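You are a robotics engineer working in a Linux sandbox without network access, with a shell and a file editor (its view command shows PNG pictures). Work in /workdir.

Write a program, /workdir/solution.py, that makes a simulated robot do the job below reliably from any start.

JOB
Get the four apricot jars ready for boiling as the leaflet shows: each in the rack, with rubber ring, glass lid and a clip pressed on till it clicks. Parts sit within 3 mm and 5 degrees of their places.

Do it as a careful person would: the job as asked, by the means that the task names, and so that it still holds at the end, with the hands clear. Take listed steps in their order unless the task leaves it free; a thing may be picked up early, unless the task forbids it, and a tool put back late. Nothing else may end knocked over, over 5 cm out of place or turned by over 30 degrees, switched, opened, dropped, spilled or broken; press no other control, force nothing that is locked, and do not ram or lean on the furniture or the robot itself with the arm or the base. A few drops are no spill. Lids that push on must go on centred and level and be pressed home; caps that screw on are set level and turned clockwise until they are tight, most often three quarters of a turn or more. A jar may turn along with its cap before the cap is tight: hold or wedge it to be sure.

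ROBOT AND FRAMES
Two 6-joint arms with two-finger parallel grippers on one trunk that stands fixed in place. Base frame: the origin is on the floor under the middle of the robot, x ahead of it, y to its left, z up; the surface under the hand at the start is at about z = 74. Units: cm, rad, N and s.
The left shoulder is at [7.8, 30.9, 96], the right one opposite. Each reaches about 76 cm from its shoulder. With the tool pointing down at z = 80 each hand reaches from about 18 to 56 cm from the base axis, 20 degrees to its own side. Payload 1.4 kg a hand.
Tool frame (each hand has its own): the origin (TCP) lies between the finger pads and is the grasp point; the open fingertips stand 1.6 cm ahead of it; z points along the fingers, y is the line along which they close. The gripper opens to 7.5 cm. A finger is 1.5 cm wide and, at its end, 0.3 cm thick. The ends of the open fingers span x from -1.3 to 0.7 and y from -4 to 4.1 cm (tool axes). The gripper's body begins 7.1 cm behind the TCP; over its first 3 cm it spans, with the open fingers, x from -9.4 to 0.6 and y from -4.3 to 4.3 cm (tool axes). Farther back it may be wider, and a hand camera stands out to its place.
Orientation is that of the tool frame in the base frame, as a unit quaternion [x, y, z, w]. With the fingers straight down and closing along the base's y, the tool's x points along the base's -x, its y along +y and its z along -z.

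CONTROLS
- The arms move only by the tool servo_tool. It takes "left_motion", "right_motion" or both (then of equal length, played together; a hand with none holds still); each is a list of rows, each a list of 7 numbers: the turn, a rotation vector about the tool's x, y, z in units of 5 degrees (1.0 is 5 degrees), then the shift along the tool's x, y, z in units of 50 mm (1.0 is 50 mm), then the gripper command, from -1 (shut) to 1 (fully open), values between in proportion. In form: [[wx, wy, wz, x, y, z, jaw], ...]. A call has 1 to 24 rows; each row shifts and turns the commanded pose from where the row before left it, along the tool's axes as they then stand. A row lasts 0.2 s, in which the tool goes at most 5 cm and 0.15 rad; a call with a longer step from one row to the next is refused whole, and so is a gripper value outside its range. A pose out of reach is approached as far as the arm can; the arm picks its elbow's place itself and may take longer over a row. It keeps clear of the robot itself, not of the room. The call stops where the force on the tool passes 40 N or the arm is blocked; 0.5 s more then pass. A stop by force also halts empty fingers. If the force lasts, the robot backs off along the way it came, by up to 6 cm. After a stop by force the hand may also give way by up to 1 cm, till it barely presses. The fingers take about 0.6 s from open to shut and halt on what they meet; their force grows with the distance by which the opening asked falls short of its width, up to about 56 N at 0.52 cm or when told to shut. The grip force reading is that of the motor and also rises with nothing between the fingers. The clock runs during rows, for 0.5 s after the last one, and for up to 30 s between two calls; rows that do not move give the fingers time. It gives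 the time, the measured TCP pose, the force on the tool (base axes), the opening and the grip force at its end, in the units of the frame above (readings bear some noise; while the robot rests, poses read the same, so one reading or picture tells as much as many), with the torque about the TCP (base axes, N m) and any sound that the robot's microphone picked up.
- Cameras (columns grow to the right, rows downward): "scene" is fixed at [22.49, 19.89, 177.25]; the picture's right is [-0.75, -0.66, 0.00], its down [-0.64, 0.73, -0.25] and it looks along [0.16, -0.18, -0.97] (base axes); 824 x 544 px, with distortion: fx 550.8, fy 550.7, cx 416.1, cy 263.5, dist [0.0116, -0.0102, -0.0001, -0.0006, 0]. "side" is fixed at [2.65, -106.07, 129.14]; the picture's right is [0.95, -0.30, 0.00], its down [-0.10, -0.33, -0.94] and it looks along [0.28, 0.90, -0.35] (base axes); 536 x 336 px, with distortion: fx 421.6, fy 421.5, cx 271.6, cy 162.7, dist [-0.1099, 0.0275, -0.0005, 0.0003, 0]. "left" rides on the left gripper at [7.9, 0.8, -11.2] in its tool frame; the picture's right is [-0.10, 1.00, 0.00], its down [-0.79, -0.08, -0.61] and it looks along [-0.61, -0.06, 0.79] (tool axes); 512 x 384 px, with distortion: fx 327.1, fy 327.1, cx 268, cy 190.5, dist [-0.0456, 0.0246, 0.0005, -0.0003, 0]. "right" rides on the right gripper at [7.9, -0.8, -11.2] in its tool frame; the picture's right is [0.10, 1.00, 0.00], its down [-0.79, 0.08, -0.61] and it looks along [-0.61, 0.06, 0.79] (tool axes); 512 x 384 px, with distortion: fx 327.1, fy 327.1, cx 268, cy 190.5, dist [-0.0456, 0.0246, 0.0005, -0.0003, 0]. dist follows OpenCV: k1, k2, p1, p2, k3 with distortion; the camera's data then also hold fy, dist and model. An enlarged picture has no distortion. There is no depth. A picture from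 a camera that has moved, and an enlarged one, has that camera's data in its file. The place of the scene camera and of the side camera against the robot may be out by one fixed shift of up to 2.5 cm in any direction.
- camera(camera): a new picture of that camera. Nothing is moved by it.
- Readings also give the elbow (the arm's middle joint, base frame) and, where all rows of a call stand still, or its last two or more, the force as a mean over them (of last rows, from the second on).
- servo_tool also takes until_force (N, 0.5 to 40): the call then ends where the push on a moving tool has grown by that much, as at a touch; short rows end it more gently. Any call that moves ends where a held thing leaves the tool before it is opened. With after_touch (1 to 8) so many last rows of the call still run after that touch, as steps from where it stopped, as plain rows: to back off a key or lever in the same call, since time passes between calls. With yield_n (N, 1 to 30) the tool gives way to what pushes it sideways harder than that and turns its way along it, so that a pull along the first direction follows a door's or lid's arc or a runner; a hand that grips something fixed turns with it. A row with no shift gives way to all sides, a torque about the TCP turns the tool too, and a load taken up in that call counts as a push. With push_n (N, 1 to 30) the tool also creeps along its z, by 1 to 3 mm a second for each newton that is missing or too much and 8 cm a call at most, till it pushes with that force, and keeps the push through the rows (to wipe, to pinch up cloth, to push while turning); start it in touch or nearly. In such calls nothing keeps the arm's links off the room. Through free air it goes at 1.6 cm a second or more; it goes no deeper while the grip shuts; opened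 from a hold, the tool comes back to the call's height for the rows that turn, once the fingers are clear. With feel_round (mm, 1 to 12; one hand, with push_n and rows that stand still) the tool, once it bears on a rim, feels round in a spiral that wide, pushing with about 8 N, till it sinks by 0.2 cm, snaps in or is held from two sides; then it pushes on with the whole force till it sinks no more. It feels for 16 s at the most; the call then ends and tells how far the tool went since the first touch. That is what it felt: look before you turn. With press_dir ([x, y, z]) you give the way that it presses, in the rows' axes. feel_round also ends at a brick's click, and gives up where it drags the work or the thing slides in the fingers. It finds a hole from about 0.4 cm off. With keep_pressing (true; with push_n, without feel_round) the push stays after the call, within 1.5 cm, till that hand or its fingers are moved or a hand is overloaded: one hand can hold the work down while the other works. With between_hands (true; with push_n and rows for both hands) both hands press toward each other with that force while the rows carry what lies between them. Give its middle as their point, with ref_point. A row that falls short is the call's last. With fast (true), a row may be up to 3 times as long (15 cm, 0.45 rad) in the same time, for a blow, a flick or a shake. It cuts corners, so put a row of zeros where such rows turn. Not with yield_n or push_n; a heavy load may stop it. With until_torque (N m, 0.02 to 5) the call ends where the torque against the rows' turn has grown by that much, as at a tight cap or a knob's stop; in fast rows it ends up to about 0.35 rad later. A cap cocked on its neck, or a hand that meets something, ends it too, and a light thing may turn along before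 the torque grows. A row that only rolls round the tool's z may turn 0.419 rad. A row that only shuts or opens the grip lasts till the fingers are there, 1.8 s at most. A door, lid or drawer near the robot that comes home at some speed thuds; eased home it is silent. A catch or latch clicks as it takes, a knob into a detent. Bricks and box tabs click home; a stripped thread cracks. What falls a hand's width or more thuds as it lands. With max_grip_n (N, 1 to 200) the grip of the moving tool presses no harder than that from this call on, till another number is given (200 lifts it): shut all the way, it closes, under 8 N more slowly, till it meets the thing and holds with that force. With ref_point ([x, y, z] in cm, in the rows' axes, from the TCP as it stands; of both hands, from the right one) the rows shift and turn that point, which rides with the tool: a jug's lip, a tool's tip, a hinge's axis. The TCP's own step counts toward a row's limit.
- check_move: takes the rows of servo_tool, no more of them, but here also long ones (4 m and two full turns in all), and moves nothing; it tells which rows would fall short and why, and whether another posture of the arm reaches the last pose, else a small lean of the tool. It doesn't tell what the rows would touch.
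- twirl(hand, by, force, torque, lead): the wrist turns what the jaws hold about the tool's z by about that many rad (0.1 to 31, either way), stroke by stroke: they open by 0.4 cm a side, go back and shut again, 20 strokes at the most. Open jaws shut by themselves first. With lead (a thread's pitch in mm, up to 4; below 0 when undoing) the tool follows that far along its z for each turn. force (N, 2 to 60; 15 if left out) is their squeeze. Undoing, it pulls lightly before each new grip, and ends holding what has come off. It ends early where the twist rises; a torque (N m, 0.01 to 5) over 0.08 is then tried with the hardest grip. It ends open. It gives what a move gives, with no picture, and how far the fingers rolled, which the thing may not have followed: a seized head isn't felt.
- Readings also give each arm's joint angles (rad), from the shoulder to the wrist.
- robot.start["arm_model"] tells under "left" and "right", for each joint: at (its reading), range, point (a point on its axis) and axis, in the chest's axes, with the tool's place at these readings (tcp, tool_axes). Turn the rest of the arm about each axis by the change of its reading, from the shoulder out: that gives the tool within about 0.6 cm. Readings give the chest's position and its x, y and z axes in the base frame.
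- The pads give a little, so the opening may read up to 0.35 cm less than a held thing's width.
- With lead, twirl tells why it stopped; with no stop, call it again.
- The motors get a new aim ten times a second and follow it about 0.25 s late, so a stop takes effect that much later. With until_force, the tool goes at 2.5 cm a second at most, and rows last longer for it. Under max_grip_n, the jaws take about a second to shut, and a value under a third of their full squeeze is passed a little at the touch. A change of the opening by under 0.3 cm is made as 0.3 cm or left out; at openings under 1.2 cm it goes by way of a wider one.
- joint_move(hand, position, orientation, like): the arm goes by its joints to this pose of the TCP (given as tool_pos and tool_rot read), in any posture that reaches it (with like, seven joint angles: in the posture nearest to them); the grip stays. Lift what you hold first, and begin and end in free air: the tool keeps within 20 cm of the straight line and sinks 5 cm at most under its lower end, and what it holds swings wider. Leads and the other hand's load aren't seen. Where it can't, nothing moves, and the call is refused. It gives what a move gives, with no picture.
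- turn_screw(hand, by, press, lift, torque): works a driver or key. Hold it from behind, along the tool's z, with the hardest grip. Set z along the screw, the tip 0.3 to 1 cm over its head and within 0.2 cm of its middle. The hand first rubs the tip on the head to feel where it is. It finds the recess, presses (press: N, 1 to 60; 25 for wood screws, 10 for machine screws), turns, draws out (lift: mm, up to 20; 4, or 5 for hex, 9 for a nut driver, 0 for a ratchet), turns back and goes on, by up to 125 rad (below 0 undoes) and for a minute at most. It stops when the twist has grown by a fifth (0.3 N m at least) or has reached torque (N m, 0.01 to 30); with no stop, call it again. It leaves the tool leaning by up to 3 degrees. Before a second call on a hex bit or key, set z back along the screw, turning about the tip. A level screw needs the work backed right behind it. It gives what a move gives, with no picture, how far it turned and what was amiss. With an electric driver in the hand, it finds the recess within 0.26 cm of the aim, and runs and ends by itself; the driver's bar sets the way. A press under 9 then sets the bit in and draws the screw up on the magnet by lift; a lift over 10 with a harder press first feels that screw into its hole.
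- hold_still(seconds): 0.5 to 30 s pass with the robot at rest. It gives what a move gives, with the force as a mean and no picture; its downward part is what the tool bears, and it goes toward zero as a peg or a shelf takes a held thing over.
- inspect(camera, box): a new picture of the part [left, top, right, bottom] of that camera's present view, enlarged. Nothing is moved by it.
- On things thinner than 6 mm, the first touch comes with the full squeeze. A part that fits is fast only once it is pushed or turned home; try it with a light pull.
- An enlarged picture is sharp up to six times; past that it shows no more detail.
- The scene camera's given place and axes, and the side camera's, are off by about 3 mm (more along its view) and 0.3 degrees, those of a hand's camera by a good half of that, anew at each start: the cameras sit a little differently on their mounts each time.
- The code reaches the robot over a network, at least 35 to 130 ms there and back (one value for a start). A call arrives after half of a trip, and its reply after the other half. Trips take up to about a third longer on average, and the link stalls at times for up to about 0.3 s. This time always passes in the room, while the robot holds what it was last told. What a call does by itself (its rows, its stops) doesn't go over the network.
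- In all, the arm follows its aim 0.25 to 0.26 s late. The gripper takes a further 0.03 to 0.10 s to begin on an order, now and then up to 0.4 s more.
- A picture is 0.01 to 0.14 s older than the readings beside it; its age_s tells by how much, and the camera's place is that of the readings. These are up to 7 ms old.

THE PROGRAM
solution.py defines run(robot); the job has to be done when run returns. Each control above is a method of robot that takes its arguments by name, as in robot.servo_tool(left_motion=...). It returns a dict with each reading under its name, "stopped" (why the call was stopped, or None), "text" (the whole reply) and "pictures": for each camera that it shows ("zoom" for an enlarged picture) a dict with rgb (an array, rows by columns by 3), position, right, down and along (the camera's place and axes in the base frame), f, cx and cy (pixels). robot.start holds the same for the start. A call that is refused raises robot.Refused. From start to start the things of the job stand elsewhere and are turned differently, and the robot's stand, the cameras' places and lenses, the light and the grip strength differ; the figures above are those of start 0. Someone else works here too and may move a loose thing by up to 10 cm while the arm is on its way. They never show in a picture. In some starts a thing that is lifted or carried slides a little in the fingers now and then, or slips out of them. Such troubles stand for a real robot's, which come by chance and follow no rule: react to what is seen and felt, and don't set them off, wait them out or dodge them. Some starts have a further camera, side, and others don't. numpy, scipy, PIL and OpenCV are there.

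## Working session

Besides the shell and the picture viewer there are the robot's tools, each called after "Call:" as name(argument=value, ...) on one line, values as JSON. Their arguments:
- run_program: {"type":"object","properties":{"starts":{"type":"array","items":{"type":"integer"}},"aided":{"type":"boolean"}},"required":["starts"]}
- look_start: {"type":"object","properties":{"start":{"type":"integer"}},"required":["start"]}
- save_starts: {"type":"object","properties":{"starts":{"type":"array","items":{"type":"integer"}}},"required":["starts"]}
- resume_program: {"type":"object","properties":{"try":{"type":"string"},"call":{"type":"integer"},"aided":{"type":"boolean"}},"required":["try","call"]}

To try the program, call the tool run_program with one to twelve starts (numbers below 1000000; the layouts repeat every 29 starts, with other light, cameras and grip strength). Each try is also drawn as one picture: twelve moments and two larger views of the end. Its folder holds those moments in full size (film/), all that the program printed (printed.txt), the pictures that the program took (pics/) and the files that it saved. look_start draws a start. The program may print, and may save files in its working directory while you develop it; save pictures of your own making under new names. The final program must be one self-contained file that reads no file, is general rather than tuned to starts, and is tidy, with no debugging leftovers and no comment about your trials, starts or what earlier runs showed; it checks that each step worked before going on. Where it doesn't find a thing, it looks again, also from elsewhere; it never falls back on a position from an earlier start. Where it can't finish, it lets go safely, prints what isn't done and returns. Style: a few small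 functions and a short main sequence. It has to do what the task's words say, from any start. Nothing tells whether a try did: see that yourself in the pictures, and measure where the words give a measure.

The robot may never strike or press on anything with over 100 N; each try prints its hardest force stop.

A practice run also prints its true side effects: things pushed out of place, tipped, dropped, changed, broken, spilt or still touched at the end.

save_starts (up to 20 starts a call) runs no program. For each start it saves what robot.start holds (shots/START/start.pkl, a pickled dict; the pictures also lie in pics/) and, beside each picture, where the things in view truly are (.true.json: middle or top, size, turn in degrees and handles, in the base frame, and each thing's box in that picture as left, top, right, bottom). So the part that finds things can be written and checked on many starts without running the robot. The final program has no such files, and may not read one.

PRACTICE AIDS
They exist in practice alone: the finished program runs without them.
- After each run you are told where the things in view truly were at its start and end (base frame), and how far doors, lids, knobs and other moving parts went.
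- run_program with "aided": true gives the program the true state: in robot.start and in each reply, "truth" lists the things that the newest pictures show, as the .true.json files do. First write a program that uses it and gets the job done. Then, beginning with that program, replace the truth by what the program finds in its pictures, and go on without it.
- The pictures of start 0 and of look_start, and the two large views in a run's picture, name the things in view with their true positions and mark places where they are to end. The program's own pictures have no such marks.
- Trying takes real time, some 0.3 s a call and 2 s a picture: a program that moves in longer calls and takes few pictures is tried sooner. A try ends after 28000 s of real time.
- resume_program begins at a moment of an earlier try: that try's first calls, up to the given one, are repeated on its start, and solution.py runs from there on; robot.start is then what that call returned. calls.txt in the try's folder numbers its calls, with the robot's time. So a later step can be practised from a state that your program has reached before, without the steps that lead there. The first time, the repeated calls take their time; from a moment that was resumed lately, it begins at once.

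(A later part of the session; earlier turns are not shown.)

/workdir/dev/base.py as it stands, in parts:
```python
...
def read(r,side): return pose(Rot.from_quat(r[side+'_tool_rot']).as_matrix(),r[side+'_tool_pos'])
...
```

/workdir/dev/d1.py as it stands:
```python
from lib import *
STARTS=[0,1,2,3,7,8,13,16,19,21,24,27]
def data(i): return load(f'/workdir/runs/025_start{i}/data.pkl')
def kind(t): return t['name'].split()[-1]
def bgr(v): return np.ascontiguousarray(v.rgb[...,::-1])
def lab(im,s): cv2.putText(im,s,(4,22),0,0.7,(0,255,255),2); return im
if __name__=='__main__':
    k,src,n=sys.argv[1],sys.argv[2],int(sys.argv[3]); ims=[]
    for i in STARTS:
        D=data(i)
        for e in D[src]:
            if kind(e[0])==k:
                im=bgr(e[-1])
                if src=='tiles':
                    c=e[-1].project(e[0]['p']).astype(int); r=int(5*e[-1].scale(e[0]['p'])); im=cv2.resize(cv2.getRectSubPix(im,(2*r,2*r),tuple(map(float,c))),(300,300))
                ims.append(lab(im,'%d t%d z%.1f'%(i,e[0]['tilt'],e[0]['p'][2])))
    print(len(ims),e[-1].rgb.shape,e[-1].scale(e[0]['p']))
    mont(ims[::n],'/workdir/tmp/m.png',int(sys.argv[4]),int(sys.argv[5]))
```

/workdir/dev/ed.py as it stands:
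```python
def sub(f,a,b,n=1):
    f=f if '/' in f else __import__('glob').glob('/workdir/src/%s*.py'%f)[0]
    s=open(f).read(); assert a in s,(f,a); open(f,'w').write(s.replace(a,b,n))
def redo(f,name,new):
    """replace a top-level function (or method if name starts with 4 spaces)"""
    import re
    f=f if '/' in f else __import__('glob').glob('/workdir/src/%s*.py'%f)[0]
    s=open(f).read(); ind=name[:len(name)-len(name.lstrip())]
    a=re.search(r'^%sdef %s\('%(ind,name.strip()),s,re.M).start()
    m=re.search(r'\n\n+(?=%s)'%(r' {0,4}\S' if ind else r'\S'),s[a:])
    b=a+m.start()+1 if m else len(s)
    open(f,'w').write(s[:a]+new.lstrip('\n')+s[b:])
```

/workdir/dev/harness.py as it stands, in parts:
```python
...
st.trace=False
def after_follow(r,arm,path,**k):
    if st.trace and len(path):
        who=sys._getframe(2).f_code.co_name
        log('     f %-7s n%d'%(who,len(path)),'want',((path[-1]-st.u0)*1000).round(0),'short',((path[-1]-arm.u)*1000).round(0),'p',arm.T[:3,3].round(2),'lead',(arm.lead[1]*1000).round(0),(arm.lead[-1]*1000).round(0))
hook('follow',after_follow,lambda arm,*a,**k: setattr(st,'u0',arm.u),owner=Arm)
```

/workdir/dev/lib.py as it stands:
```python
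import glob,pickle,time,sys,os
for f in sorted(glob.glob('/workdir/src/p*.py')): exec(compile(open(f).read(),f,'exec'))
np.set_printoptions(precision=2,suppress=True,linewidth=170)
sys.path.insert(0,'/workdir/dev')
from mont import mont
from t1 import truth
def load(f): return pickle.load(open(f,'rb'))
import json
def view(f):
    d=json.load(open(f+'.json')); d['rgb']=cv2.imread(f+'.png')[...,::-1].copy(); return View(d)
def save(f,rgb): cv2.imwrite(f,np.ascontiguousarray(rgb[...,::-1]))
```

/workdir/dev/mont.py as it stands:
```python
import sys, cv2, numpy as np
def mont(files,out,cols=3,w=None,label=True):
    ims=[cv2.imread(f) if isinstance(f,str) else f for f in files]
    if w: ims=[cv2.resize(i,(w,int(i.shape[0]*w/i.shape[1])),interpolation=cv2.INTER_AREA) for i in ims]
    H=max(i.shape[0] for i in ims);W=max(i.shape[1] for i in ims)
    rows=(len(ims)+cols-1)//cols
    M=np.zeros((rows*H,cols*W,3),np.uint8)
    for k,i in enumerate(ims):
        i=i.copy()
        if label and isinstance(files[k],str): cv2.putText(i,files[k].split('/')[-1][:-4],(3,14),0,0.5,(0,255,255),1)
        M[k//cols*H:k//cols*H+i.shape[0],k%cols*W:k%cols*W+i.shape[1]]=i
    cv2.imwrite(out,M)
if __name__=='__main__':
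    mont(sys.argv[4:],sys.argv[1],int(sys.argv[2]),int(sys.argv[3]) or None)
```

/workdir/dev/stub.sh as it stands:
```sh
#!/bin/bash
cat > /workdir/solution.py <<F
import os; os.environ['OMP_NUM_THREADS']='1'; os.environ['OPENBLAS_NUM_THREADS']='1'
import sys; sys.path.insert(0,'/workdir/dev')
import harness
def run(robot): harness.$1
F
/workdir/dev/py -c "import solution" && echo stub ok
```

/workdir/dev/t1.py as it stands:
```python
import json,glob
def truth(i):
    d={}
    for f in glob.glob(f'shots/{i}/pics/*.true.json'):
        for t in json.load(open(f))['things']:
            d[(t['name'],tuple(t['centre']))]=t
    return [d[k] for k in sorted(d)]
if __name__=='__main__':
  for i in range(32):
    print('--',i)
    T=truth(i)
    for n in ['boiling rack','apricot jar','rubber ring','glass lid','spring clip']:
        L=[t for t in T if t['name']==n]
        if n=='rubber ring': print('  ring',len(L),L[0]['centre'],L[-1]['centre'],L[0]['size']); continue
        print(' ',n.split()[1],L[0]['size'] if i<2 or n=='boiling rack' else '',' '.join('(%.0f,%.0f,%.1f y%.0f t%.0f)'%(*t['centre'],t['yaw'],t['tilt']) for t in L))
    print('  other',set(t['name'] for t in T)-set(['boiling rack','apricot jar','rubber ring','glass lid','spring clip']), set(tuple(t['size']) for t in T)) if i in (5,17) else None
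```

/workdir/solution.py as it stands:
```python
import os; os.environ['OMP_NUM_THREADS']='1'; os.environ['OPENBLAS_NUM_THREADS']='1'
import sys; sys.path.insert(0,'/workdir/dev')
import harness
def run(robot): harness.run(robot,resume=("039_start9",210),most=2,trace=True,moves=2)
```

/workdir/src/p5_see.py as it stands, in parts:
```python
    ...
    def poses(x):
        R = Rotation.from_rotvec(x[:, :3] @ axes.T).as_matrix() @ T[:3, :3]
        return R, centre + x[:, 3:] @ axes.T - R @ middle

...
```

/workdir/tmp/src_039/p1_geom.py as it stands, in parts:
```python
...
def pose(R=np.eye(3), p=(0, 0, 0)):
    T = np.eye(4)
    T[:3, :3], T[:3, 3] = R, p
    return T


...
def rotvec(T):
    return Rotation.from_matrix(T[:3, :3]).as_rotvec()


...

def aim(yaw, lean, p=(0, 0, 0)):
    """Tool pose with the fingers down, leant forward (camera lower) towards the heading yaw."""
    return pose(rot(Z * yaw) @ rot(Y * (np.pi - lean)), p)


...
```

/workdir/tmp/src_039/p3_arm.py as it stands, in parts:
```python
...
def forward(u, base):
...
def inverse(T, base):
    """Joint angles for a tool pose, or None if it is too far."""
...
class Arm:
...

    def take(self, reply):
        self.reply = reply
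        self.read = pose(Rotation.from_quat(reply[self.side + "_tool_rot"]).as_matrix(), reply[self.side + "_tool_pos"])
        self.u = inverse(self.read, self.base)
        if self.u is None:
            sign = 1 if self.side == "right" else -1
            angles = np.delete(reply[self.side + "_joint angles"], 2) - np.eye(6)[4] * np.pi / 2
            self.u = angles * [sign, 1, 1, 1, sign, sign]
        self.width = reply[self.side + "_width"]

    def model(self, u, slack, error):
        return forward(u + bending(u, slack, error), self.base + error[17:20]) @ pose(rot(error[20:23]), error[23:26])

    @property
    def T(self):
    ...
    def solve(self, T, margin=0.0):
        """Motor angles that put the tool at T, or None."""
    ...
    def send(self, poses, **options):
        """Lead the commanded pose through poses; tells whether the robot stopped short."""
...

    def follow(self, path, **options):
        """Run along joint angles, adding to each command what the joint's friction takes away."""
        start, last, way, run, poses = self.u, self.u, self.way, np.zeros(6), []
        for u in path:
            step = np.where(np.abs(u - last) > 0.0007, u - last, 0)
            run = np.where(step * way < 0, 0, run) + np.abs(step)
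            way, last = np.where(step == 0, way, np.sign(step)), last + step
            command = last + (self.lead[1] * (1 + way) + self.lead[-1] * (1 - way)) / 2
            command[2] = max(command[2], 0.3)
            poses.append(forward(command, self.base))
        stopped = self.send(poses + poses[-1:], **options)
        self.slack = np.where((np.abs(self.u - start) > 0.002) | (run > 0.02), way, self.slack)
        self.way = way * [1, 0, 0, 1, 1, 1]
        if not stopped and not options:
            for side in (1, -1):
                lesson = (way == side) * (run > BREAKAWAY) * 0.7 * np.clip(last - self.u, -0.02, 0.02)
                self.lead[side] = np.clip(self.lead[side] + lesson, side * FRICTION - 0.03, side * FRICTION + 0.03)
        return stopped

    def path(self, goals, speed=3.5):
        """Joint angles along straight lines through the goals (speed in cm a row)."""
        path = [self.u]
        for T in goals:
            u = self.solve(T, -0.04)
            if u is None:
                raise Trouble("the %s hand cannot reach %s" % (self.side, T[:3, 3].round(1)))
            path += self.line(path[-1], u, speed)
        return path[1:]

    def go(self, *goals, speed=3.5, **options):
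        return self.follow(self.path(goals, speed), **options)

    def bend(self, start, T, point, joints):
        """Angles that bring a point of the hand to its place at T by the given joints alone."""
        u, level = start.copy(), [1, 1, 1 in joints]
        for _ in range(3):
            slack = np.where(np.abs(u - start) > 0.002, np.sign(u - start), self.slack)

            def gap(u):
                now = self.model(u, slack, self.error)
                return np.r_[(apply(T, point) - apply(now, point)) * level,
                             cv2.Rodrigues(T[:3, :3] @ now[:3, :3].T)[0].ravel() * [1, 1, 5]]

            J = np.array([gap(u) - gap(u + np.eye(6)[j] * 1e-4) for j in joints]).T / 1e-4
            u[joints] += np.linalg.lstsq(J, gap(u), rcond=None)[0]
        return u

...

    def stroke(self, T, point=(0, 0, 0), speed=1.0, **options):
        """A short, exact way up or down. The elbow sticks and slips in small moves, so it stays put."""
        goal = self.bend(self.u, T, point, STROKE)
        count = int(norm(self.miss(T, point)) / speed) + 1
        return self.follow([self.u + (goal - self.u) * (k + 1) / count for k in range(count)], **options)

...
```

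```bash
cd /workdir; sed 's/\[ */[/g; s/  */ /g; s/ \]/]/g; s/\. / /g; s/\.\]/]/g' runs/040_start9/log.txt | cut -c1-170
```

```text
 210 PLAN ring 0 left [38 38.4 76] tilt 0 yaw 12 lean 32 r9.5 to [60.9 5.5 82.6] yaw -35 lean 32 t 0 cpu 1
 212 f travel n10 want [589 -67 221 123 63 106] short [0 -7 19 -4 0 1] p [36.03 37.49 83.25] lead [5 7 16 9 15 12] [-4 -29 -29 -27 -16 -15]
 213 see approach ring s0.77 d [-0.15 0.22 -0.29] r3 tilt 0.8 err [-0.01 0.33 -0.2] T 0 
 214 f go n2 want [-10 57 -57 3 -41 -48] short [-4 2 6 10 -2 -2] p [37.81 38.34 83.6] lead [5 9 16 16 15 12] [-4 -29 -25 -27 -17 -16]
 215 f stroke n5 want [0 197 0 -108 15 -4] short [-1 6 -8 18 1 1] p [37.67 38.13 78.93] lead [5 13 16 16 15 12] [-4 -29 -25 -15 -17 -15]
 216 f trim n1 want [0 0 0 12 3 1] short [1 1 0 3 -3 -0] p [37.57 37.98 78.91] lead [5 13 16 18 13 12] [-4 -29 -25 -15 -17 -15]
 217 f trim n1 want [0 0 0 4 -7 -0] short [-1 0 1 -11 -3 0] p [37.27 37.97 78.8] lead [5 13 16 10 13 12] [-4 -29 -25 -15 -20 -15]
 218 f trim n1 want [0 0 0 -11 -1 1] short [1 1 0 -4 4 -2] p [37.37 38.06 78.87] lead [5 13 16 10 13 12] [-4 -29 -25 -18 -17 -15]
 219 f trim n1 want [0 0 0 -4 6 0] short [1 1 0 7 2 -2] p [37.65 38.09 79.01] lead [5 13 16 10 14 12] [-4 -29 -25 -13 -17 -15]
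 220 f stroke n4 want [0 94 0 -65 0 -1] short [-0 7 -2 -6 -3 -2] p [37.42 37.99 76.88] lead [5 18 16 10 14 12] [-4 -29 -25 -17 -17 -16]
 221 f trim n1 want [0 0 0 -3 -5 -2] short [-0 3 -2 2 5 4] p [37.47 38.11 76.97] lead [5 18 16 10 14 12] [-4 -29 -25 -15 -13 -14]
 222 f trim n1 want [0 0 0 1 8 1] short [-0 -1 1 -0 3 -1] p [37.5 38.08 76.97] lead [5 18 16 10 16 11] [-4 -29 -25 -15 -13 -14]
 222 lowered miss [-0.02 -0.05 -0.2] [0.7 0.3 -0.1] F [0.0, -0.6, -0.2]
 225 f stroke n3 want [0 -130 0 100 0 0] short [0 8 5 -0 -4 -3] p [37.8 38.06 80.31] lead [5 18 16 10 16 11] [-4 -24 -25 -15 -13 -14]
 227 f go n2 want [-90 -42 1 32 -64 -73] short [-1 -2 6 9 -6 -4] p [38.36 35.91 81.36] lead [5 18 16 17 16 11] [-5 -25 -25 -15 -17 -16]
 228 f stroke n3 want [0 85 0 -43 -6 -6] short [-1 -3 -3 -5 2 -1] p [37.78 35.95 79.05] lead [5 15 16 17 16 11] [-5 -25 -25 -19 -16 -17]
 229 see open_gap ring s0.66 d [0.08 -0.43 0.07] r2 tilt 1.5 err [-0.03 0.3 -0.13] T 0 
 230 f stroke n1 want [0 36 0 -32 35 17] short [0 0 1 -12 3 6] p [37.78 35.47 78.19] lead [5 16 16 17 18 16] [-5 -25 -25 -27 -16 -17]
 231 f trim n1 want [0 0 0 -10 2 6] short [-2 3 -1 1 -6 -9] p [38.04 35.5 78.34] lead [5 16 16 17 13 9] [-5 -25 -25 -26 -16 -17]
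 232 f stroke n3 want [0 68 0 -53 -6 -11] short [1 5 -2 6 -1 3] p [38.17 35.47 76.92] lead [5 19 16 17 13 9] [-5 -25 -25 -23 -17 -15]
 233 f trim n1 want [0 0 0 7 -3 5] short [-0 2 1 2 -4 1] p [38.16 35.46 76.97] lead [5 19 16 18 13 10] [-5 -25 -25 -23 -20 -15]
 234 f trim n1 want [0 0 0 5 -4 1] short [-1 0 1 1 -2 1] p [38.13 35.52 76.97] lead [5 19 16 19 13 11] [-5 -25 -25 -23 -21 -15]
 235 f trim n1 want [0 0 0 4 0 2] short [0 -0 0 4 3 3] p [38.13 35.55 76.97] lead [5 19 16 21 13 13] [-5 -25 -25 -23 -21 -15]
 236 f trim n1 want [0 0 0 4 5 3] short [0 0 -1 -1 -2 -1] p [37.97 35.46 76.9] lead [5 19 16 20 12 12] [-5 -25 -25 -23 -21 -15]
 236 lowered miss [0.08 0.05 -0.12] [2.1 -0.6 0.1] F [-0.9, -1.0, -0.1]
 237 hold left 0.52 miss [0.13 0.09 -0.1]
 238 f stroke n3 want [0 -172 0 127 0 0] short [1 8 5 -12 -1 -4] p [37.92 35.39 81.13] lead [5 19 16 12 12 12] [-5 -19 -25 -23 -21 -15]
 239 f travel n19 want [-610 866 -1742 870 133 183] short [-1 -12 29 -12 5 4] p [59.05 3.7 89.86] lead [5 11 16 4 15 15] [-6 -19 -11 -23 -21 -15]
 240 load ring #0 s0.64 (0.64) w0.52 d [-0.04 -0.1 -0.02] r [-2 -0 -2] tilt 4.1 err [0.13 -0.06 -0.2] T 4
 241 see true_seat jar s0.54 d [0.15 -0.09 -0.23] r2 tilt 0.6 err [0.23 -0.14 -0.23] T 0 
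 241 seat d [0.07 -0.05 -0.23]
 242 f stroke n4 want [0 68 0 -13 12 48] short [1 10 17 3 5 4] p [59.36 3.57 87.33] lead [5 17 16 4 19 18] [-6 -19 -11 -20 -21 -15]
 243 f trim n1 want [0 0 0 26 2 5] short [-1 5 -17 5 -6 -6] p [58.68 3.86 86.93] lead [5 17 16 8 15 14] [-6 -19 -11 -20 -21 -15]
 244 f trim n1 want [0 0 0 -10 -6 -8] short [1 -2 4 -1 6 -1] p [58.95 3.85 87.04] lead [5 17 16 8 15 14] [-6 -19 -11 -21 -16 -16]
 245 f trim n1 want [0 0 0 4 7 -1] short [0 -1 2 4 2 3] p [58.95 3.77 87.05] lead [5 17 16 11 16 14] [-6 -19 -11 -21 -16 -16]
 246 f trim n1 want [0 0 0 6 1 6] short [0 5 -10 1 -4 -1] p [58.69 3.8 86.96] lead [5 17 16 11 13 13] [-6 -19 -11 -21 -16 -16]
 247 f stroke n4 want [0 44 0 -28 -7 -1] short [0 4 6 -1 0 -0] p [59.01 3.72 85.07] lead [5 20 16 11 13 13] [-6 -19 -11 -22 -16 -16]
 248 f stroke n1 want [0 7 0 5 -0 -0] short [-0 5 4 2 -2 2] p [59.03 3.7 85.08] lead [5 20 16 13 13 13] [-6 -19 -11 -22 -16 -16]
 249 f trim n1 want [0 0 0 8 -2 -1] short [-0 8 -8 -8 4 3] p [58.67 3.96 85.14] lead [5 20 16 7 13 13] [-6 -19 -11 -22 -13 -16]
 250 f trim n1 want [0 0 0 -13 6 5] short [1 -3 9 -4 4 4] p [58.96 3.78 85.32] lead [5 20 16 7 16 16] [-6 -19 -11 -25 -13 -16]
 251 f trim n1 want [0 0 0 5 2 5] short [-0 3 -0 -3 -2 1] p [58.85 3.8 85.47] lead [5 20 16 6 15 17] [-6 -19 -11 -25 -13 -16]
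 251 lowered miss [0.03 0 -0.81] [-1.4 1.4 -0.1] F [-3.6, 2.0, -1.2]
 253 f stroke n4 want [0 -102 0 36 -0 -0] short [-1 -10 7 9 -3 -8] p [59.1 3.74 90.72] lead [5 20 16 12 15 17] [-6 -26 -11 -25 -13 -16]
 254 f travel n2 want [10 -130 237 -107 6 9] short [5 -14 5 1 1 -2] p [57.4 4.55 90.14] lead [5 20 20 12 16 15] [-6 -36 -11 -24 -13 -16]
 255 see install ring s0.74 d [-0.02 0.05 0.42] r1 tilt 0.7 err [0.17 -0.06 0.24] T 0 
 255 DONE ring true off [0 0 3.4] tilt 0 yaw 
 255 PLAN ring 2 left [45.8 38.4 75.9] tilt 0 yaw 12 lean 26 r9.8 to [60.4 15.5 82.6] yaw -12 lean 26 t 350 cpu 4
 257 f travel n18 want [644 -512 1102 -505 -117 -202] short [2 -1 1 -0 -4 3] p [45.47 37.69 83] lead [7 19 21 12 13 15] [-6 -36 -11 -24 -13 -13]
 258 see approach ring s0.79 d [-0.16 -0.04 -0.22] r2 tilt 0.8 err [-0 0.25 -0.19] T 0 
 259 f stroke n5 want [0 125 0 -71 -0 31] short [-0 -2 -4 5 1 -1] p [45.17 37.79 78.64] lead [7 18 21 12 13 15] [-6 -36 -11 -21 -13 -13]
 260 f trim n1 want [0 0 0 -5 2 -1] short [1 1 0 -3 2 2] p [45.26 37.8 78.7] lead [7 18 21 12 14 15] [-6 -36 -11 -23 -13 -12]
 261 f stroke n3 want [0 58 0 -47 1 -1] short [1 6 -4 3 -0 0] p [45.36 37.77 76.97] lead [7 22 21 12 14 15] [-6 -36 -11 -20 -13 -12]
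 261 lowered miss [-0.02 0.03 -0.15] [0.3 0.2 0] F [-1.4, -0.5, 2.1]
 264 f stroke n3 want [0 -92 0 69 0 0] short [-1 10 -0 -3 -1 0] p [45.51 37.88 80.3] lead [7 22 21 10 14 15] [-6 -29 -11 -20 -13 -12]
 266 f go n2 want [-63 -32 2 22 -30 -53] short [3 2 -4 -0 -1 1] p [45.61 35.66 81.28] lead [7 22 21 9 14 15] [-4 -28 -11 -20 -14 -11]
 267 f stroke n3 want [0 62 0 -46 1 1] short [-2 -2 -1 -1 -3 -2] p [45.64 35.69 79.2] lead [7 21 21 9 12 13] [-4 -28 -11 -21 -14 -11]
 268 see open_gap ring s0.72 d [0.07 -0.42 0.06] r1 tilt 0.9 err [0.07 0.22 -0.13] T 0 
 269 f stroke n1 want [0 28 0 -24 19 -32] short [0 1 -2 2 1 -4] p [45.73 35.3 78.28] lead [7 21 21 9 13 13] [-4 -28 -11 -19 -14 -14]
 270 f trim n1 want [0 0 0 -3 1 -4] short [1 2 1 -4 -0 5] p [45.8 35.21 78.38] lead [7 21 21 9 13 13] [-4 -28 -11 -22 -14 -11]
 271 f stroke n3 want [0 48 0 -39 -2 8] short [1 4 -0 -1 1 4] p [45.91 35.22 76.98] lead [7 24 21 9 13 16] [-4 -28 -11 -22 -13 -11]
 272 f trim n1 want [0 0 0 4 -3 3] short [-0 2 -1 2 -3 3] p [45.88 35.22 77.03] lead [7 24 21 11 13 18] [-4 -28 -11 -22 -15 -11]
 272 lowered miss [-0.03 0.05 -0.19] [2.2 0.5 -0.1] F [-0.1, -1.0, 0.5]
 273 hold left 0.52 miss [0.07 -0.02 -0.18]
 274 f stroke n3 want [0 -122 0 89 -0 0] short [1 -3 4 -7 4 0] p [45.67 35.29 80.94] lead [7 24 21 6 13 18] [-4 -30 -11 -22 -15 -11]
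 275 f travel n12 want [-424 440 -1100 631 121 215] short [-5 1 -9 11 1 -4] p [58.85 13.66 89.56] lead [7 24 21 14 13 16] [-7 -30 -17 -22 -15 -11]
 276 load ring #0 s0.61 (0.61) w0.52 d [-0.13 -0.09 0] r [-2 0 -1] tilt 4.5 err [0.13 -0.09 -0.2] T 4
 277 see true_seat jar s0.57 d [0.14 -0.17 -0.32] r1 tilt 0.5 err [0.18 -0.12 -0.32] T 0 
 277 seat d [0.08 -0.12 -0.32]
 278 f stroke n4 want [0 67 0 -21 24 34] short [1 -7 9 3 9 -1] p [59.03 13.45 86.16] lead [7 19 21 14 20 15] [-7 -30 -17 -20 -15 -11]
 279 f trim n1 want [0 0 0 13 6 -1] short [-0 2 1 -1 -4 -1] p [58.73 13.37 86.2] lead [7 19 21 12 17 15] [-7 -30 -17 -20 -15 -11]
 280 f stroke n3 want [0 30 0 -15 -6 -1] short [1 5 -1 -2 0 -0] p [58.73 13.39 84.95] lead [7 19 21 12 17 15] [-7 -30 -17 -21 -14 -11]
 281 f stroke n1 want [0 5 0 -3 -2 -0] short [0 5 -1 -2 -2 0] p [58.72 13.38 84.93] lead [7 19 21 12 17 15] [-7 -30 -17 -23 -15 -11]
 281 lowered miss [0.04 0.03 -0.21] [-1 1.1 0] F [-5.1, 1.4, 0.2]
 283 f stroke n4 want [0 -109 0 41 -0 -0] short [3 -7 15 -3 4 1] p [58.87 12.96 90.55] lead [7 19 21 10 17 15] [-7 -35 -17 -23 -15 -11]
 284 f travel n2 want [12 -101 176 -74 6 10] short [2 -9 15 -7 1 -3] p [57.24 13.71 90.53] lead [7 19 31 10 17 13] [-7 -41 -17 -28 -15 -11]
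 285 see install ring s0.72 d [0.15 0.17 0.42] r2 tilt 0.4 err [0.09 0.07 0.15] T 0 
 285 DONE ring true off [0 0 3.4] tilt 0 yaw 
 285 END t 389 cpu 5 wall 460
```

```bash
cd /workdir; ls runs/040_start9; head -c 600 runs/040_start9/calls.txt; cat > tmp/c.py <<'E'
from lib import *
class Rob: pass
for i in range(8):
    rb=Rob(); rb.start=load(f'shots/{i}/start.pkl')
    for side in ('left','right'):
        a=Arm(rb,side); sign = 1 if side == "right" else -1
        ang=(np.delete(rb.start[side + "_joint angles"], 2) - np.eye(6)[4] * np.pi / 2)* [sign, 1, 1, 1, sign, sign]
        print(side,((a.u-ang)*1000).round(1),(forward(ang,a.base)[:3,3]-a.read[:3,3]),rb.start[side+'_tool_rot'],rb.start[side + "_joint angles"][2])
E
dev/py tmp/c.py
```

```text
calls.txt
cp
dump
film
film.png
log.txt
ov
pics
printed.txt
solution.py
1 0.8 s joint_move
2 5.4 s servo_tool
3 6.2 s joint_move
4 10.4 s servo_tool
5 10.4 s camera
6 10.8 s inspect
7 11.0 s camera
8 11.4 s inspect
9 11.8 s inspect
10 12.4 s inspect
11 12.9 s inspect
12 13.6 s inspect
13 14.3 s inspect
14 15.2 s inspect
15 16.0 s inspect
16 16.9 s inspect
17 17.5 s inspect
18 18.0 s inspect
19 18.5 s inspect
20 19.1 s inspect
21 19.9 s inspect
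22 20.6 s inspect
23 21.4 s inspect
24 22.1 s inspect
25 27.5 s servo_tool
26 27.6 s camera
27 31.7 s servo_tool
28 31.8 s inspect
29 34.5 s servo_tool
30 34.6 s inspect
31 37.9 s servo_tool
32 38.0 s inspect
33 41.1 s servoleft [ 1.1  0.6 -0.1  1.8 -0.3  1. ] [ 0.05 -0.02  0.  ] [-0.006, 1.0, 0.002, -0.008] 0.0
right [ 0.1 -0.4 -0.3 -0.2 -0.8  1.1] [-0.01 -0.02 -0.02] [-0.004, 1.0, 0.007, -0.002] 0.0
left [ 0.6  0.4 -2.2 -0.4  0.8  0.6] [-0.04 -0.05 -0.03] [-0.007, 1.0, 0.004, 0.003] 0.0
right [ 0.9  1.6 -1.5  1.2 -0.1 -0.1] [ 0.01 -0.03  0.01] [-0.01, 1.0, 0.007, -0.002] 0.0
left [ 0.6 -3.5  3.1 -1.8 -1.6  0.6] [ 0.06 -0.03 -0.01] [-0.006, 1.0, 0.003, -0.008] 0.0
right [ 0.1 -1.4  2.5  0.1  0.   0.1] [0.06 0.01 0.02] [-0.003, 1.0, 0.006, 0.0] 0.0
left [-0.2  0.6 -0.2 -0.3  0.8 -0.4] [-0.02  0.01  0.01] [-0.007, 1.0, 0.003, -0.015] 0.0
right [ 0.6 -0.  -0.9  1.6 -0.2 -2.4] [ 0.02 -0.01 -0.03] [-0.002, 1.0, 0.006, 0.0] 0.0
left [-2.7 -0.1 -0.6  0.7 -0.2 -1.8] [ 0.04  0.07 -0.02] [0.007, 1.0, -0.006, -0.001] 0.0
right [1.  0.1 0.7 0.5 0.9 1. ] [ 0.03 -0.    0.02] [-0.006, 1.0, -0.003, 0.003] 0.0
left [-0.7 -0.6  1.2  0.3  0.1 -0.8] [0.03 0.04 0.01] [-0.006, 1.0, 0.002, -0.007] 0.0
right [0.7 0.1 2.  0.8 1.  0.7] [0.06 0.01 0.04] [-0.004, 1.0, 0.004, 0.0] 0.0
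left [-0.1  1.3 -0.7  0.6  0.5 -1. ] [-0.    0.02  0.02] [0.006, 1.0, -0.002, 0.011] 0.0
right [-1.2  0.4 -0.5  1.2  0.  -0.2] [ 0.    0.04 -0.  ] [-0.006, 1.0, 0.005, -0.002] 0.0
left [ 1.2 -0.2 -0.5  2.   1.1  0.1] [ 0.04  0.01 -0.02] [-0.008, 1.0, -0.003, -0.008] 0.0
right [-0.5  0.7 -1.2  1.4 -0.5 -1.5] [-0.    0.01 -0.01] [-0.008, 1.0, -0.001, 0.001] 0.0
```

```bash
cd /workdir; cat > tmp/e.py <<'E'
from ed import *
redo('p3','    take','''
    def take(self, reply):
        """Note the readings. The joint angles are refined by the tool's pose, which reads finer."""
        self.reply, self.width = reply, reply[self.side + "_width"]
        self.read = pose(Rotation.from_quat(reply[self.side + "_tool_rot"]).as_matrix(), reply[self.side + "_tool_pos"])
        sign = 1 if self.side == "right" else -1
        u = (np.delete(reply[self.side + "_joint angles"], 2) - np.eye(6)[4] * np.pi / 2) * [sign, 1, 1, 1, sign, sign]

        def errors(change):
            gap = inv(self.read) @ forward(u + change, self.base)
            return np.r_[change, rotvec(gap), gap[:3, 3] / 12]

        self.u = u + step_to_zero(errors, 6)
''')
sub('p3','''            def gap(u):
                now = self.model(u, slack, self.error)
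''','''            def gap(change):
                now = self.model(u + change @ np.eye(6)[joints], slack, self.error)
''')
sub('p3','''            J = np.array([gap(u) - gap(u + np.eye(6)[j] * 1e-4) for j in joints]).T / 1e-4
            u[joints] += np.linalg.lstsq(J, gap(u), rcond=None)[0]
''','''            u[joints] += step_to_zero(gap, len(joints))
''')
sub('p1','''def aim(''','''def step_to_zero(errors, count):
    """The small change of so many numbers that best takes out the errors."""
    now = errors(np.zeros(count))
    return np.linalg.lstsq(np.array([now - errors(nudge) for nudge in np.eye(count) * 1e-4]).T / 1e-4, now, rcond=None)[0]


def aim(''')
sub('p3','''        if not stopped and not options:''','''        if not stopped and len(path) <= 6:''')
sub('p3','''    def follow(self, path, **options):''','''    def follow(self, path):''')
sub('p3','''self.send(poses + poses[-1:], **options)''','''self.send(poses + poses[-1:])''')
sub('p3','''speed=3.5, **options):
        return self.follow(self.path(goals, speed), **options)''','''speed=3.5):
        return self.follow(self.path(goals, speed))''')
sub('p3','''speed=1.0, **options):''','''speed=1.0):''')
sub('p3','''for k in range(count)], **options)''','''for k in range(count)])''')
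E
dev/py tmp/e.py; dev/py tmp/c.py | head -4; dev/stub.sh 'run(robot,resume=("039_start9",210),most=2,trace=True,moves=2)'
```

```text
left [ 0.8  0.1  0.5  1.  -0.5  0.4] [ 0.05 -0.02  0.  ] [-0.006, 1.0, 0.002, -0.008] 0.0
right [ 0.1 -0.3 -0.4 -0.2 -0.6  0.6] [-0.01 -0.02 -0.02] [-0.004, 1.0, 0.007, -0.002] 0.0
left [ 0.3 -0.1 -1.3 -1.   0.3  0.3] [-0.04 -0.05 -0.03] [-0.007, 1.0, 0.004, 0.003] 0.0
right [ 0.7  0.6 -0.2  0.1 -0.2 -0. ] [ 0.01 -0.03  0.01] [-0.01, 1.0, 0.007, -0.002] 0.0
stub ok
```

Call:
resume_program(try="039_start9", call=210, aided=true)

```text
start 9: the program ran to its end; ended at 383 s after 74 calls; force stops 0; side effects: none; picture: runs/041_start9/film.png
truly, at the start (base frame, cm): boiling rack middle [56.6, 10.4, 76.4], turned -87.0 degrees; apricot jar middle [38.8, 28.7, 79.0], turned -90.0 degrees; rubber ring middle [38.8, 38.5, 75.9], turned -90.0 degrees; glass lid middle [34.4, -7.6, 75.1], turned -92.0 degrees; apricot jar middle [46.6, 28.7, 79.0], turned -90.0 degrees; rubber ring middle [46.6, 38.5, 75.9], turned -90.0 degrees; glass lid middle [43.1, -8.1, 75.4], turned 114.0 degrees; apricot jar middle [54.4, 28.7, 79.0], turned -90.0 degrees; rubber ring middle [54.4, 38.5, 75.9], turned -90.0 degrees; glass lid middle [54.4, -10.5, 75.4], turned -90.0 degrees; apricot jar middle [71.3, 39.1, 78.2], turned -145.0 degrees; rubber ring middle [62.2, 38.5, 75.9], turned -90.0 degrees; glass lid middle [64.3, -9.2, 75.4], turned -33.0 degrees; spring clip middle [40.0, -16.9, 75.6], turned -10.0 degrees; spring clip middle [51.7, -26.7, 75.4], turned 150.0 degrees; spring clip middle [38.8, -30.8, 74.8], turned -61.0 degrees
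truly, at the end (base frame, cm): boiling rack middle [56.6, 10.4, 76.4], turned -87.0 degrees; apricot jar middle [61.8, 5.8, 79.1], turned -114.0 degrees; rubber ring middle [61.9, 5.8, 82.5], turned -135.0 degrees; glass lid middle [34.4, -7.6, 75.1], turned -92.0 degrees; apricot jar middle [51.8, 5.2, 79.1], turned -116.0 degrees; rubber ring middle [46.7, 38.4, 75.9], turned -90.0 degrees; glass lid middle [43.1, -8.1, 75.4], turned 114.0 degrees; apricot jar middle [61.3, 15.6, 79.1], turned -107.0 degrees; rubber ring middle [54.5, 38.4, 75.9], turned -90.0 degrees; glass lid middle [54.4, -10.5, 75.4], turned -90.0 degrees; apricot jar middle [51.3, 15.2, 79.1], turned -175.0 degrees; rubber ring middle [62.3, 38.5, 75.9], turned -90.0 degrees; glass lid middle [64.3, -9.2, 75.4], turned -33.0 degrees; spring clip middle [40.0, -16.9, 75.6], turned -10.0 degrees; spring clip middle [51.7, -26.7, 75.4], turned 150.0 degrees; spring clip middle [38.8, -30.8, 74.8], turned -61.0 degrees
```

```bash
cd /workdir; cat > dev/tr.sh <<'E'
#!/bin/bash
sed 's/\[ */[/g; s/  */ /g; s/ \]/]/g; s/\. / /g; s/\.\]/]/g' /workdir/runs/$1_start$2/log.txt | cut -c1-${3:-170}
E
chmod +x dev/tr.sh; dev/tr.sh 041 9 | sed 's/lead.*//' | head -64
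```

```text
 210 PLAN ring 0 left [38 38.4 76] tilt 0 yaw 12 lean 32 r9.5 to [60.9 5.5 82.6] yaw -35 lean 32 t 0 cpu 1
 212 f travel n10 want [589 -68 222 122 62 106] short [-2 -6 16 3 -3 2] p [36.06 37.52 83.27] 
 213 see approach ring s0.78 d [-0.14 0.25 -0.31] r1 tilt 0.9 err [-0 0.36 -0.22] T 0 
 214 f go n2 want [3 57 -59 10 2 30] short [0 -2 8 8 -1 -0] p [37.8 38.15 83.52] 
 215 f stroke n5 want [0 195 0 -109 -1 -0] short [-0 3 -6 14 4 -0] p [37.57 38.15 78.83] 
 216 f trim n1 want [0 0 0 8 5 -0] short [-1 1 1 9 -0 -2] p [37.62 38.16 78.88] 
 217 f trim n1 want [0 0 0 11 1 -2] short [-1 -0 0 -10 -0 1] p [37.22 38.05 78.71] 
 218 f trim n1 want [0 0 0 -11 1 -1] short [-2 1 -1 3 -4 -1] p [37.47 38.09 78.82] 
 219 f stroke n3 want [0 90 0 -69 -1 -1] short [-3 3 -2 7 -3 -2] p [37.54 38.18 76.85] 
 220 f trim n1 want [0 0 0 7 3 -1] short [-0 1 1 -5 2 -2] p [37.37 38.12 76.82] 
 221 f trim n1 want [0 0 0 -4 2 -2] short [-0 1 -0 -4 0 -0] p [37.4 38.09 76.85] 
 221 lowered miss [0.04 0 -0.11] [0.6 0 0] F [-0.4, -0.4, -1.2]
 224 f stroke n3 want [0 -130 0 99 -0 -0] short [-3 -2 5 0 -3 0] p [37.53 38.18 79.9] 
 226 f go n3 want [-90 -62 10 31 -55 -67] short [-6 0 -1 11 -6 -1] p [38.01 36.2 81.31] 
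 227 f stroke n3 want [0 86 0 -49 14 -1] short [3 -2 -4 14 3 4] p [37.89 35.93 79.13] 
 228 see open_gap ring s0.68 d [0.1 -0.48 0.06] r1 tilt 1.1 err [-0 0.28 -0.17] T 0 
 229 f stroke n2 want [0 37 0 -22 26 7] short [0 -3 -1 -6 1 1] p [37.64 35.48 78.09] 
 230 f trim n1 want [0 0 0 -9 1 1] short [0 2 2 -9 -3 -1] p [37.74 35.43 78.17] 
 231 f trim n1 want [0 0 0 -5 -6 -1] short [-0 0 0 2 -1 -6] p [37.9 35.53 78.24] 
 232 f stroke n3 want [0 65 0 -51 -1 -8] short [1 7 -2 -1 0 1] p [37.93 35.49 76.92] 
 233 f stroke n1 want [0 7 0 -4 -1 1] short [-0 3 0 -2 -1 -3] p [37.91 35.5 76.83] 
 233 lowered miss [-0.01 0.01 -0.07] [2.3 0.2 0.1] F [-2.7, 0.3, 3.6]
 234 hold left 0.52 miss [-0.01 -0.03 -0.04]
 235 f stroke n3 want [0 -175 0 132 -0 -0] short [6 2 6 -7 11 -0] p [37.96 35.54 80.9] 
 236 f travel n19 want [-624 843 -1714 863 101 119] short [-2 32 -39 23 -2 4] p [58.82 3.82 90.2] 
 237 load ring #0 s0.64 (0.64) w0.52 d [-0.17 -0.1 0.14] r [-2 -0 -0] tilt 4.9 err [0.15 -0.17 -0.07] T 4
 238 see true_seat jar s0.51 d [0.23 -0.21 -0.11] r1 tilt 0.7 err [0.32 -0.24 -0.12] T 0 
 238 seat d [0.15 -0.14 -0.12]
 239 f stroke n4 want [0 75 0 -31 9 28] short [1 13 -6 3 1 3] p [58.97 3.62 86.89] 
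 240 f trim n1 want [0 0 0 6 -6 4] short [0 -0 4 2 -2 0] p [59.03 3.63 86.99] 
 241 f trim n1 want [0 0 0 6 -2 0] short [-0 1 -2 3 -3 -1] p [58.94 3.68 86.97] 
 242 f stroke n4 want [0 41 0 -19 -2 -2] short [1 7 -5 0 8 1] p [58.95 3.81 85.02] 
 243 f stroke n1 want [0 5 0 -4 8 -1] short [1 4 1 -0 3 -1] p [59 3.7 85.01] 
 243 lowered miss [-0.06 0.01 -0.24] [-0.9 2.6 -0] F [-1.1, 1.8, 1.2]
 245 f stroke n4 want [0 -103 0 40 -0 -0] short [-1 -0 -9 -3 -1 1] p [58.84 3.7 90.12] 
 246 see install ring s0.76 d [0.05 0.15 0.32] r1 tilt 0.5 err [0.12 -0.15 0.25] T 0 
 246 DONE ring true off [0.1 0 3.4] tilt 0 yaw 
 246 PLAN ring 2 left [61.4 38.3 75.9] tilt 0 yaw 0 lean 25 r9.7 to [60.4 15.5 82.6] yaw -12 lean 26 t 341 cpu 4
 248 f travel n18 want [595 6 223 -85 -60 -5] short [-3 -11 10 -11 3 -13] p [60.86 37.77 82.71] 
 249 see approach ring s0.80 d [0.06 0.18 -0.18] r1 tilt 0.7 err [0.1 0.19 -0.13] T 0 
 250 f stroke n4 want [0 80 0 -58 -12 1] short [-3 -18 4 -14 -2 -4] p [60.45 38.05 77.91] 
 251 f trim n1 want [0 0 0 -24 9 -7] short [0 0 3 -2 2 1] p [61.07 38.05 78.15] 
 252 f stroke n2 want [0 26 0 -19 2 1] short [-0 1 1 2 -4 0] p [61.16 37.99 76.97] 
 253 f trim n1 want [0 0 0 6 -5 0] short [0 1 7 -13 1 0] p [60.99 38.02 77.14] 
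 254 f trim n1 want [0 0 0 -5 1 0] short [-0 2 15 -3 -3 1] p [61.5 38.08 77.72] 
 255 f trim n1 want [0 0 0 20 -0 1] short [-0 0 5 -3 -0 -2] p [61.15 38.04 77.76] 
 256 f trim n1 want [0 0 0 3 1 1] short [0 0 5 -6 1 2] p [61.09 37.99 77.87] 
 256 lowered miss [-0.02 0.02 -0.98] [0.4 -1.1 -0.1] F [-4.5, -0.8, -0.3]
 259 f stroke n3 want [0 -61 0 43 -0 -0] short [-1 -15 6 -1 -2 -0] p [61.05 38 80.3] 
 261 f go n2 want [-43 -68 101 -70 -22 -36] short [8 -2 14 -5 5 2] p [61.26 35.76 81.65] 
 262 f stroke n3 want [0 46 0 -18 -5 1] short [0 12 -9 10 -1 2] p [61.12 35.81 79.74] 
 263 see open_gap ring s0.78 d [-0.05 -0 -0] r3 tilt 0.9 err [0.05 0.19 -0.13] T 0 
 264 f stroke n2 want [0 29 0 -19 -13 -46] short [-0 -1 -0 6 -5 -5] p [61.19 35.79 78.33] 
 265 f trim n1 want [0 0 0 7 -4 -5] short [1 2 1 4 5 4] p [61.24 35.84 78.49] 
 266 f trim n1 want [0 0 0 8 1 7] short [1 0 0 -2 -2 5] p [61.03 35.78 78.44] 
 267 f stroke n3 want [0 34 0 -31 -1 5] short [0 22 -3 -11 2 4] p [61.16 35.78 77.86] 
 268 f stroke n2 want [0 21 0 -14 -2 4] short [-1 19 1 -14 -2 3] p [61.17 35.83 77.8] 
 268 TROUBLE/PRINT the left hand met something on its way down
 270 f stroke n4 want [0 -103 0 69 0 -0] short [0 -8 9 10 -0 -3] p [61.57 35.88 82.76] 
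 271 f travel n23 want [1212 -846 537 466 -9 -47] short [3 -24 3 9 7 -7] p [15.16 62.31 99.32] 
 273 rack [55.68 10.22 74.9] 92.6 [-0.92 -0.17 0]
 284 SURVEY [('jar', 0, 0), ('ring', 3, 0), ('lid', 4, 0), ('clip', 4, 0)]
 284 END t 377 cpu 10 wall 120
```

```bash
cd /workdir; dev/tr.sh 041 9 | sed -n '34,60p' | sed 's/want.*short//'; cat > tmp/c.py <<'E'
from lib import *
r,off=load('runs/041_start9/cp/246.pkl')
a=r.left
for p in ((61.07,38.05,78.15),(58.95,3.8,85)):
    print(a.solve(aim(0,25*DEG,p)))
print(a.error)
E
dev/py tmp/c.py; sed -n 1,40p dev/f3.py
```

```text
 243 lowered miss [-0.06 0.01 -0.24] [-0.9 2.6 -0] F [-1.1, 1.8, 1.2]
 245 f stroke n4  [-1 -0 -9 -3 -1 1] p [58.84 3.7 90.12] lead [5 31 16 17 15 12] [-9 -30 -24 -12 -17 -16]
 246 see install ring s0.76 d [0.05 0.15 0.32] r1 tilt 0.5 err [0.12 -0.15 0.25] T 0 
 246 DONE ring true off [0.1 0 3.4] tilt 0 yaw 
 246 PLAN ring 2 left [61.4 38.3 75.9] tilt 0 yaw 0 lean 25 r9.7 to [60.4 15.5 82.6] yaw -12 lean 26 t 341 cpu 4
 248 f travel n18  [-3 -11 10 -11 3 -13] p [60.86 37.77 82.71] lead [5 31 16 17 15 12] [-9 -30 -24 -12 -17 -16]
 249 see approach ring s0.80 d [0.06 0.18 -0.18] r1 tilt 0.7 err [0.1 0.19 -0.13] T 0 
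 250 f stroke n4  [-3 -18 4 -14 -2 -4] p [60.45 38.05 77.91] lead [5 18 16 17 15 10] [-9 -30 -24 -22 -18 -16]
 251 f trim n1  [0 0 3 -2 2 1] p [61.07 38.05 78.15] lead [5 18 16 17 17 10] [-9 -30 -24 -23 -18 -16]
 252 f stroke n2  [-0 1 1 2 -4 0] p [61.16 37.99 76.97] lead [5 18 16 17 14 10] [-9 -30 -24 -22 -18 -16]
 253 f trim n1  [0 1 7 -13 1 0] p [60.99 38.02 77.14] lead [5 18 16 8 14 10] [-9 -30 -24 -22 -17 -16]
 254 f trim n1  [-0 2 15 -3 -3 1] p [61.5 38.08 77.72] lead [5 18 16 8 12 10] [-9 -30 -24 -24 -17 -16]
 255 f trim n1  [-0 0 5 -3 -0 -2] p [61.15 38.04 77.76] lead [5 18 16 5 12 8] [-9 -30 -24 -24 -17 -16]
 256 f trim n1  [0 0 5 -6 1 2] p [61.09 37.99 77.87] lead [5 18 16 1 12 8] [-9 -30 -24 -24 -17 -16]
 256 lowered miss [-0.02 0.02 -0.98] [0.4 -1.1 -0.1] F [-4.5, -0.8, -0.3]
 259 f stroke n3  [-1 -15 6 -1 -2 -0] p [61.05 38 80.3] lead [5 18 16 0 12 8] [-9 -40 -24 -24 -17 -16]
 261 f go n2  [8 -2 14 -5 5 2] p [61.26 35.76 81.65] lead [5 18 26 0 12 8] [-3 -42 -24 -27 -14 -14]
 262 f stroke n3  [0 12 -9 10 -1 2] p [61.12 35.81 79.74] lead [5 27 26 0 12 8] [-3 -42 -24 -20 -14 -14]
 263 see open_gap ring s0.78 d [-0.05 -0 -0] r3 tilt 0.9 err [0.05 0.19 -0.13] T 0 
 264 f stroke n2  [-0 -1 -0 6 -5 -5] p [61.19 35.79 78.33] lead [5 27 26 0 12 8] [-3 -42 -24 -16 -18 -18]
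 265 f trim n1  [1 2 1 4 5 4] p [61.24 35.84 78.49] lead [5 27 26 3 12 8] [-3 -42 -24 -16 -14 -15]
 266 f trim n1  [1 0 0 -2 -2 5] p [61.03 35.78 78.44] lead [5 27 26 2 11 12] [-3 -42 -24 -16 -14 -15]
 267 f stroke n3  [0 22 -3 -11 2 4] p [61.16 35.78 77.86] lead [5 41 26 2 11 14] [-3 -42 -24 -24 -13 -15]
 268 f stroke n2  [-1 19 1 -14 -2 3] p [61.17 35.83 77.8] lead [5 41 26 2 11 17] [-3 -42 -24 -34 -14 -15]
 268 TROUBLE/PRINT the left hand met something on its way down
 270 f stroke n4  [0 -8 9 10 -0 -3] p [61.57 35.88 82.76] lead [5 41 26 9 11 17] [-3 -47 -24 -34 -14 -15]
 271 f travel n23  [3 -24 3 9 7 -7] p [15.16 62.31 99.32] lead [5 41 26 9 11 17] [-3 -47 -24 -34 -14 -15]
[0.15 1.05 1.04 0.56 0.06 0.14]
None
[-0.   -0.    0.    0.06  0.    0.    0.    0.    0.    0.01 -0.01 -0.    0.   -0.   -0.   -0.   -0.    0.7   0.08 -0.41 -0.   -0.01 -0.    0.05  0.07 -0.04]
from d1 import *
import lib
from scipy.optimize import minimize
V=[]
for i in STARTS:
    D=data(i)
    for s in ('left','right'):
        T,w,m,v=D[s][0]; V.append(View(v.picture,m))
def setf(F):
    FS=[(F+Y*OPEN/2)*[1,side,1] for side in (1,-1)]
    SHARP_EDGES['fingers']=[polyline(f,0.15) for f in FS]
F=FINGER.copy()
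for it in range(3):
    setf(F)
    th=[search(v,'fingers',[np.eye(4)],0.8,[0.003]*3+[0.4]*3) for v in V]
    P=np.array([t.T[:3,3] for t in th]); print('mean',P.mean(0),'sd',P.std(0),'score',np.sort([t.score for t in th])[[0,1,12,-1]])
    Ts=[t.T@shift(-P.mean(0)) for t in th]; F=F+P.mean(0)*[1,0,1]
    idx=[(0,1),(1,1),(1,2),(2,1),(2,2),(3,1),(3,2),(4,0),(4,1),(5,0)]
    def cost(x):
        G=F.copy()
        for k,(a,b) in enumerate(idx): G[a,b]+=x[k]
        setf(G); c=0
        for v,T in zip(V[::2]+V[1::4],Ts[::2]+Ts[1::4]):
            p,terms=marks(v,'fingers',T); px=np.float32(v.project(apply(T,p)))[None]
            c-=(cv2.remap(features(v,'fingers',0.035*v.scale(T[:3,3])),px,None,cv2.INTER_LINEAR).ravel()@terms.ravel())/np.abs(terms[:,0]+1j*terms[:,1]).sum()
        return c
    r=minimize(cost,np.zeros(len(idx)),method='Powell',bounds=[(-0.15,0.15)]*len(idx),options=dict(maxfev=250,xtol=0.01))
    for k,(a,b) in enumerate(idx): F[a,b]+=r.x[k]
    print(F.round(2).tolist(),r.fun)
setf(F); th=[search(v,'fingers',[np.eye(4)],0.8,[0.003]*3+[0.4]*3) for v in V]; th2=[search(v,'fingers',[np.eye(4)],0.8,[0.003]*3+[0.4]*3) for v in V]
P=np.array([t.T[:3,3] for t in th]); print(P.mean(0),P.std(0),np.abs(P-np.array([t.T[:3,3] for t in th2])).max(0))
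from d2 import draw
mont([draw(v,t) for v,t in zip(V[:6],th)],'/workdir/tmp/m.png',3)
```

```bash
cd /workdir; cat > tmp/e.py <<'E'
from ed import *
sub('/workdir/dev/harness.py',"""'lead',(arm.lead[1]*1000).round(0),(arm.lead[-1]*1000).round(0))""","""'cmd',cmd_of(arm),'tau',tau_of(arm))""")
sub('/workdir/dev/harness.py',"""def after_follow(""","""def cmd_of(arm):
    c=inverse(arm.command,arm.base); return None if c is None else ((c-arm.u)*1000).round(0)
def tau_of(arm):
    T=forward(arm.u,arm.base); J=[]
    for n in np.eye(6)*1e-5:
        U=forward(arm.u+n,arm.base); J.append(np.r_[(U-T)[:3,3]/100,rotvec(U@inv(T))]/1e-5)
    return (-np.array(J)@np.r_[arm.reply[arm.side+'_contact_force'],arm.reply[arm.side+'_ft_torque']]/STIFFNESS*1000).round(0)
def after_follow(""")
E
dev/py tmp/e.py;  dev/stub.sh 'run(robot,resume=("039_start9",210),most=2,trace=True,moves=2)'
```

```text
stub ok
```

Call:
resume_program(try="039_start9", call=210, aided=true)

```text
start 9: the program ran to its end; ended at 409 s after 97 calls; force stops 0; side effects: none; picture: runs/042_start9/film.png
truly, at the start (base frame, cm): boiling rack middle [56.6, 10.4, 76.4], turned -87.0 degrees; apricot jar middle [38.8, 28.7, 79.0], turned -90.0 degrees; rubber ring middle [38.8, 38.5, 75.9], turned -90.0 degrees; glass lid middle [34.4, -7.6, 75.1], turned -92.0 degrees; apricot jar middle [46.6, 28.7, 79.0], turned -90.0 degrees; rubber ring middle [46.6, 38.5, 75.9], turned -90.0 degrees; glass lid middle [43.1, -8.1, 75.4], turned 114.0 degrees; apricot jar middle [54.4, 28.7, 79.0], turned -90.0 degrees; rubber ring middle [54.4, 38.5, 75.9], turned -90.0 degrees; glass lid middle [54.4, -10.5, 75.4], turned -90.0 degrees; apricot jar middle [71.3, 39.1, 78.2], turned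 -145.0 degrees; rubber ring middle [62.2, 38.5, 75.9], turned -90.0 degrees; glass lid middle [64.3, -9.2, 75.4], turned -33.0 degrees; spring clip middle [40.0, -16.9, 75.6], turned -10.0 degrees; spring clip middle [51.7, -26.7, 75.4], turned 150.0 degrees; spring clip middle [38.8, -30.8, 74.8], turned -61.0 degrees
truly, at the end (base frame, cm): boiling rack middle [56.6, 10.4, 76.4], turned -87.0 degrees; apricot jar middle [61.8, 5.8, 79.1], turned -114.0 degrees; rubber ring middle [61.8, 5.7, 82.5], turned -138.0 degrees; glass lid middle [34.4, -7.6, 75.1], turned -92.0 degrees; apricot jar middle [51.8, 5.2, 79.1], turned -116.0 degrees; rubber ring middle [61.3, 15.6, 83.0], turned -141.0 degrees; glass lid middle [43.1, -8.1, 75.4], turned 114.0 degrees; apricot jar middle [61.4, 15.6, 79.1], turned -107.0 degrees; rubber ring middle [54.6, 38.3, 75.9], turned -89.0 degrees; glass lid middle [54.4, -10.5, 75.4], turned -90.0 degrees; apricot jar middle [51.3, 15.2, 79.1], turned -175.0 degrees; rubber ring middle [62.4, 38.3, 75.9], turned -89.0 degrees; glass lid middle [64.3, -9.2, 75.4], turned -33.0 degrees; spring clip middle [40.0, -16.9, 75.6], turned -10.0 degrees; spring clip middle [51.7, -26.7, 75.4], turned 150.0 degrees; spring clip middle [38.8, -30.8, 74.8], turned -61.0 degrees
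```

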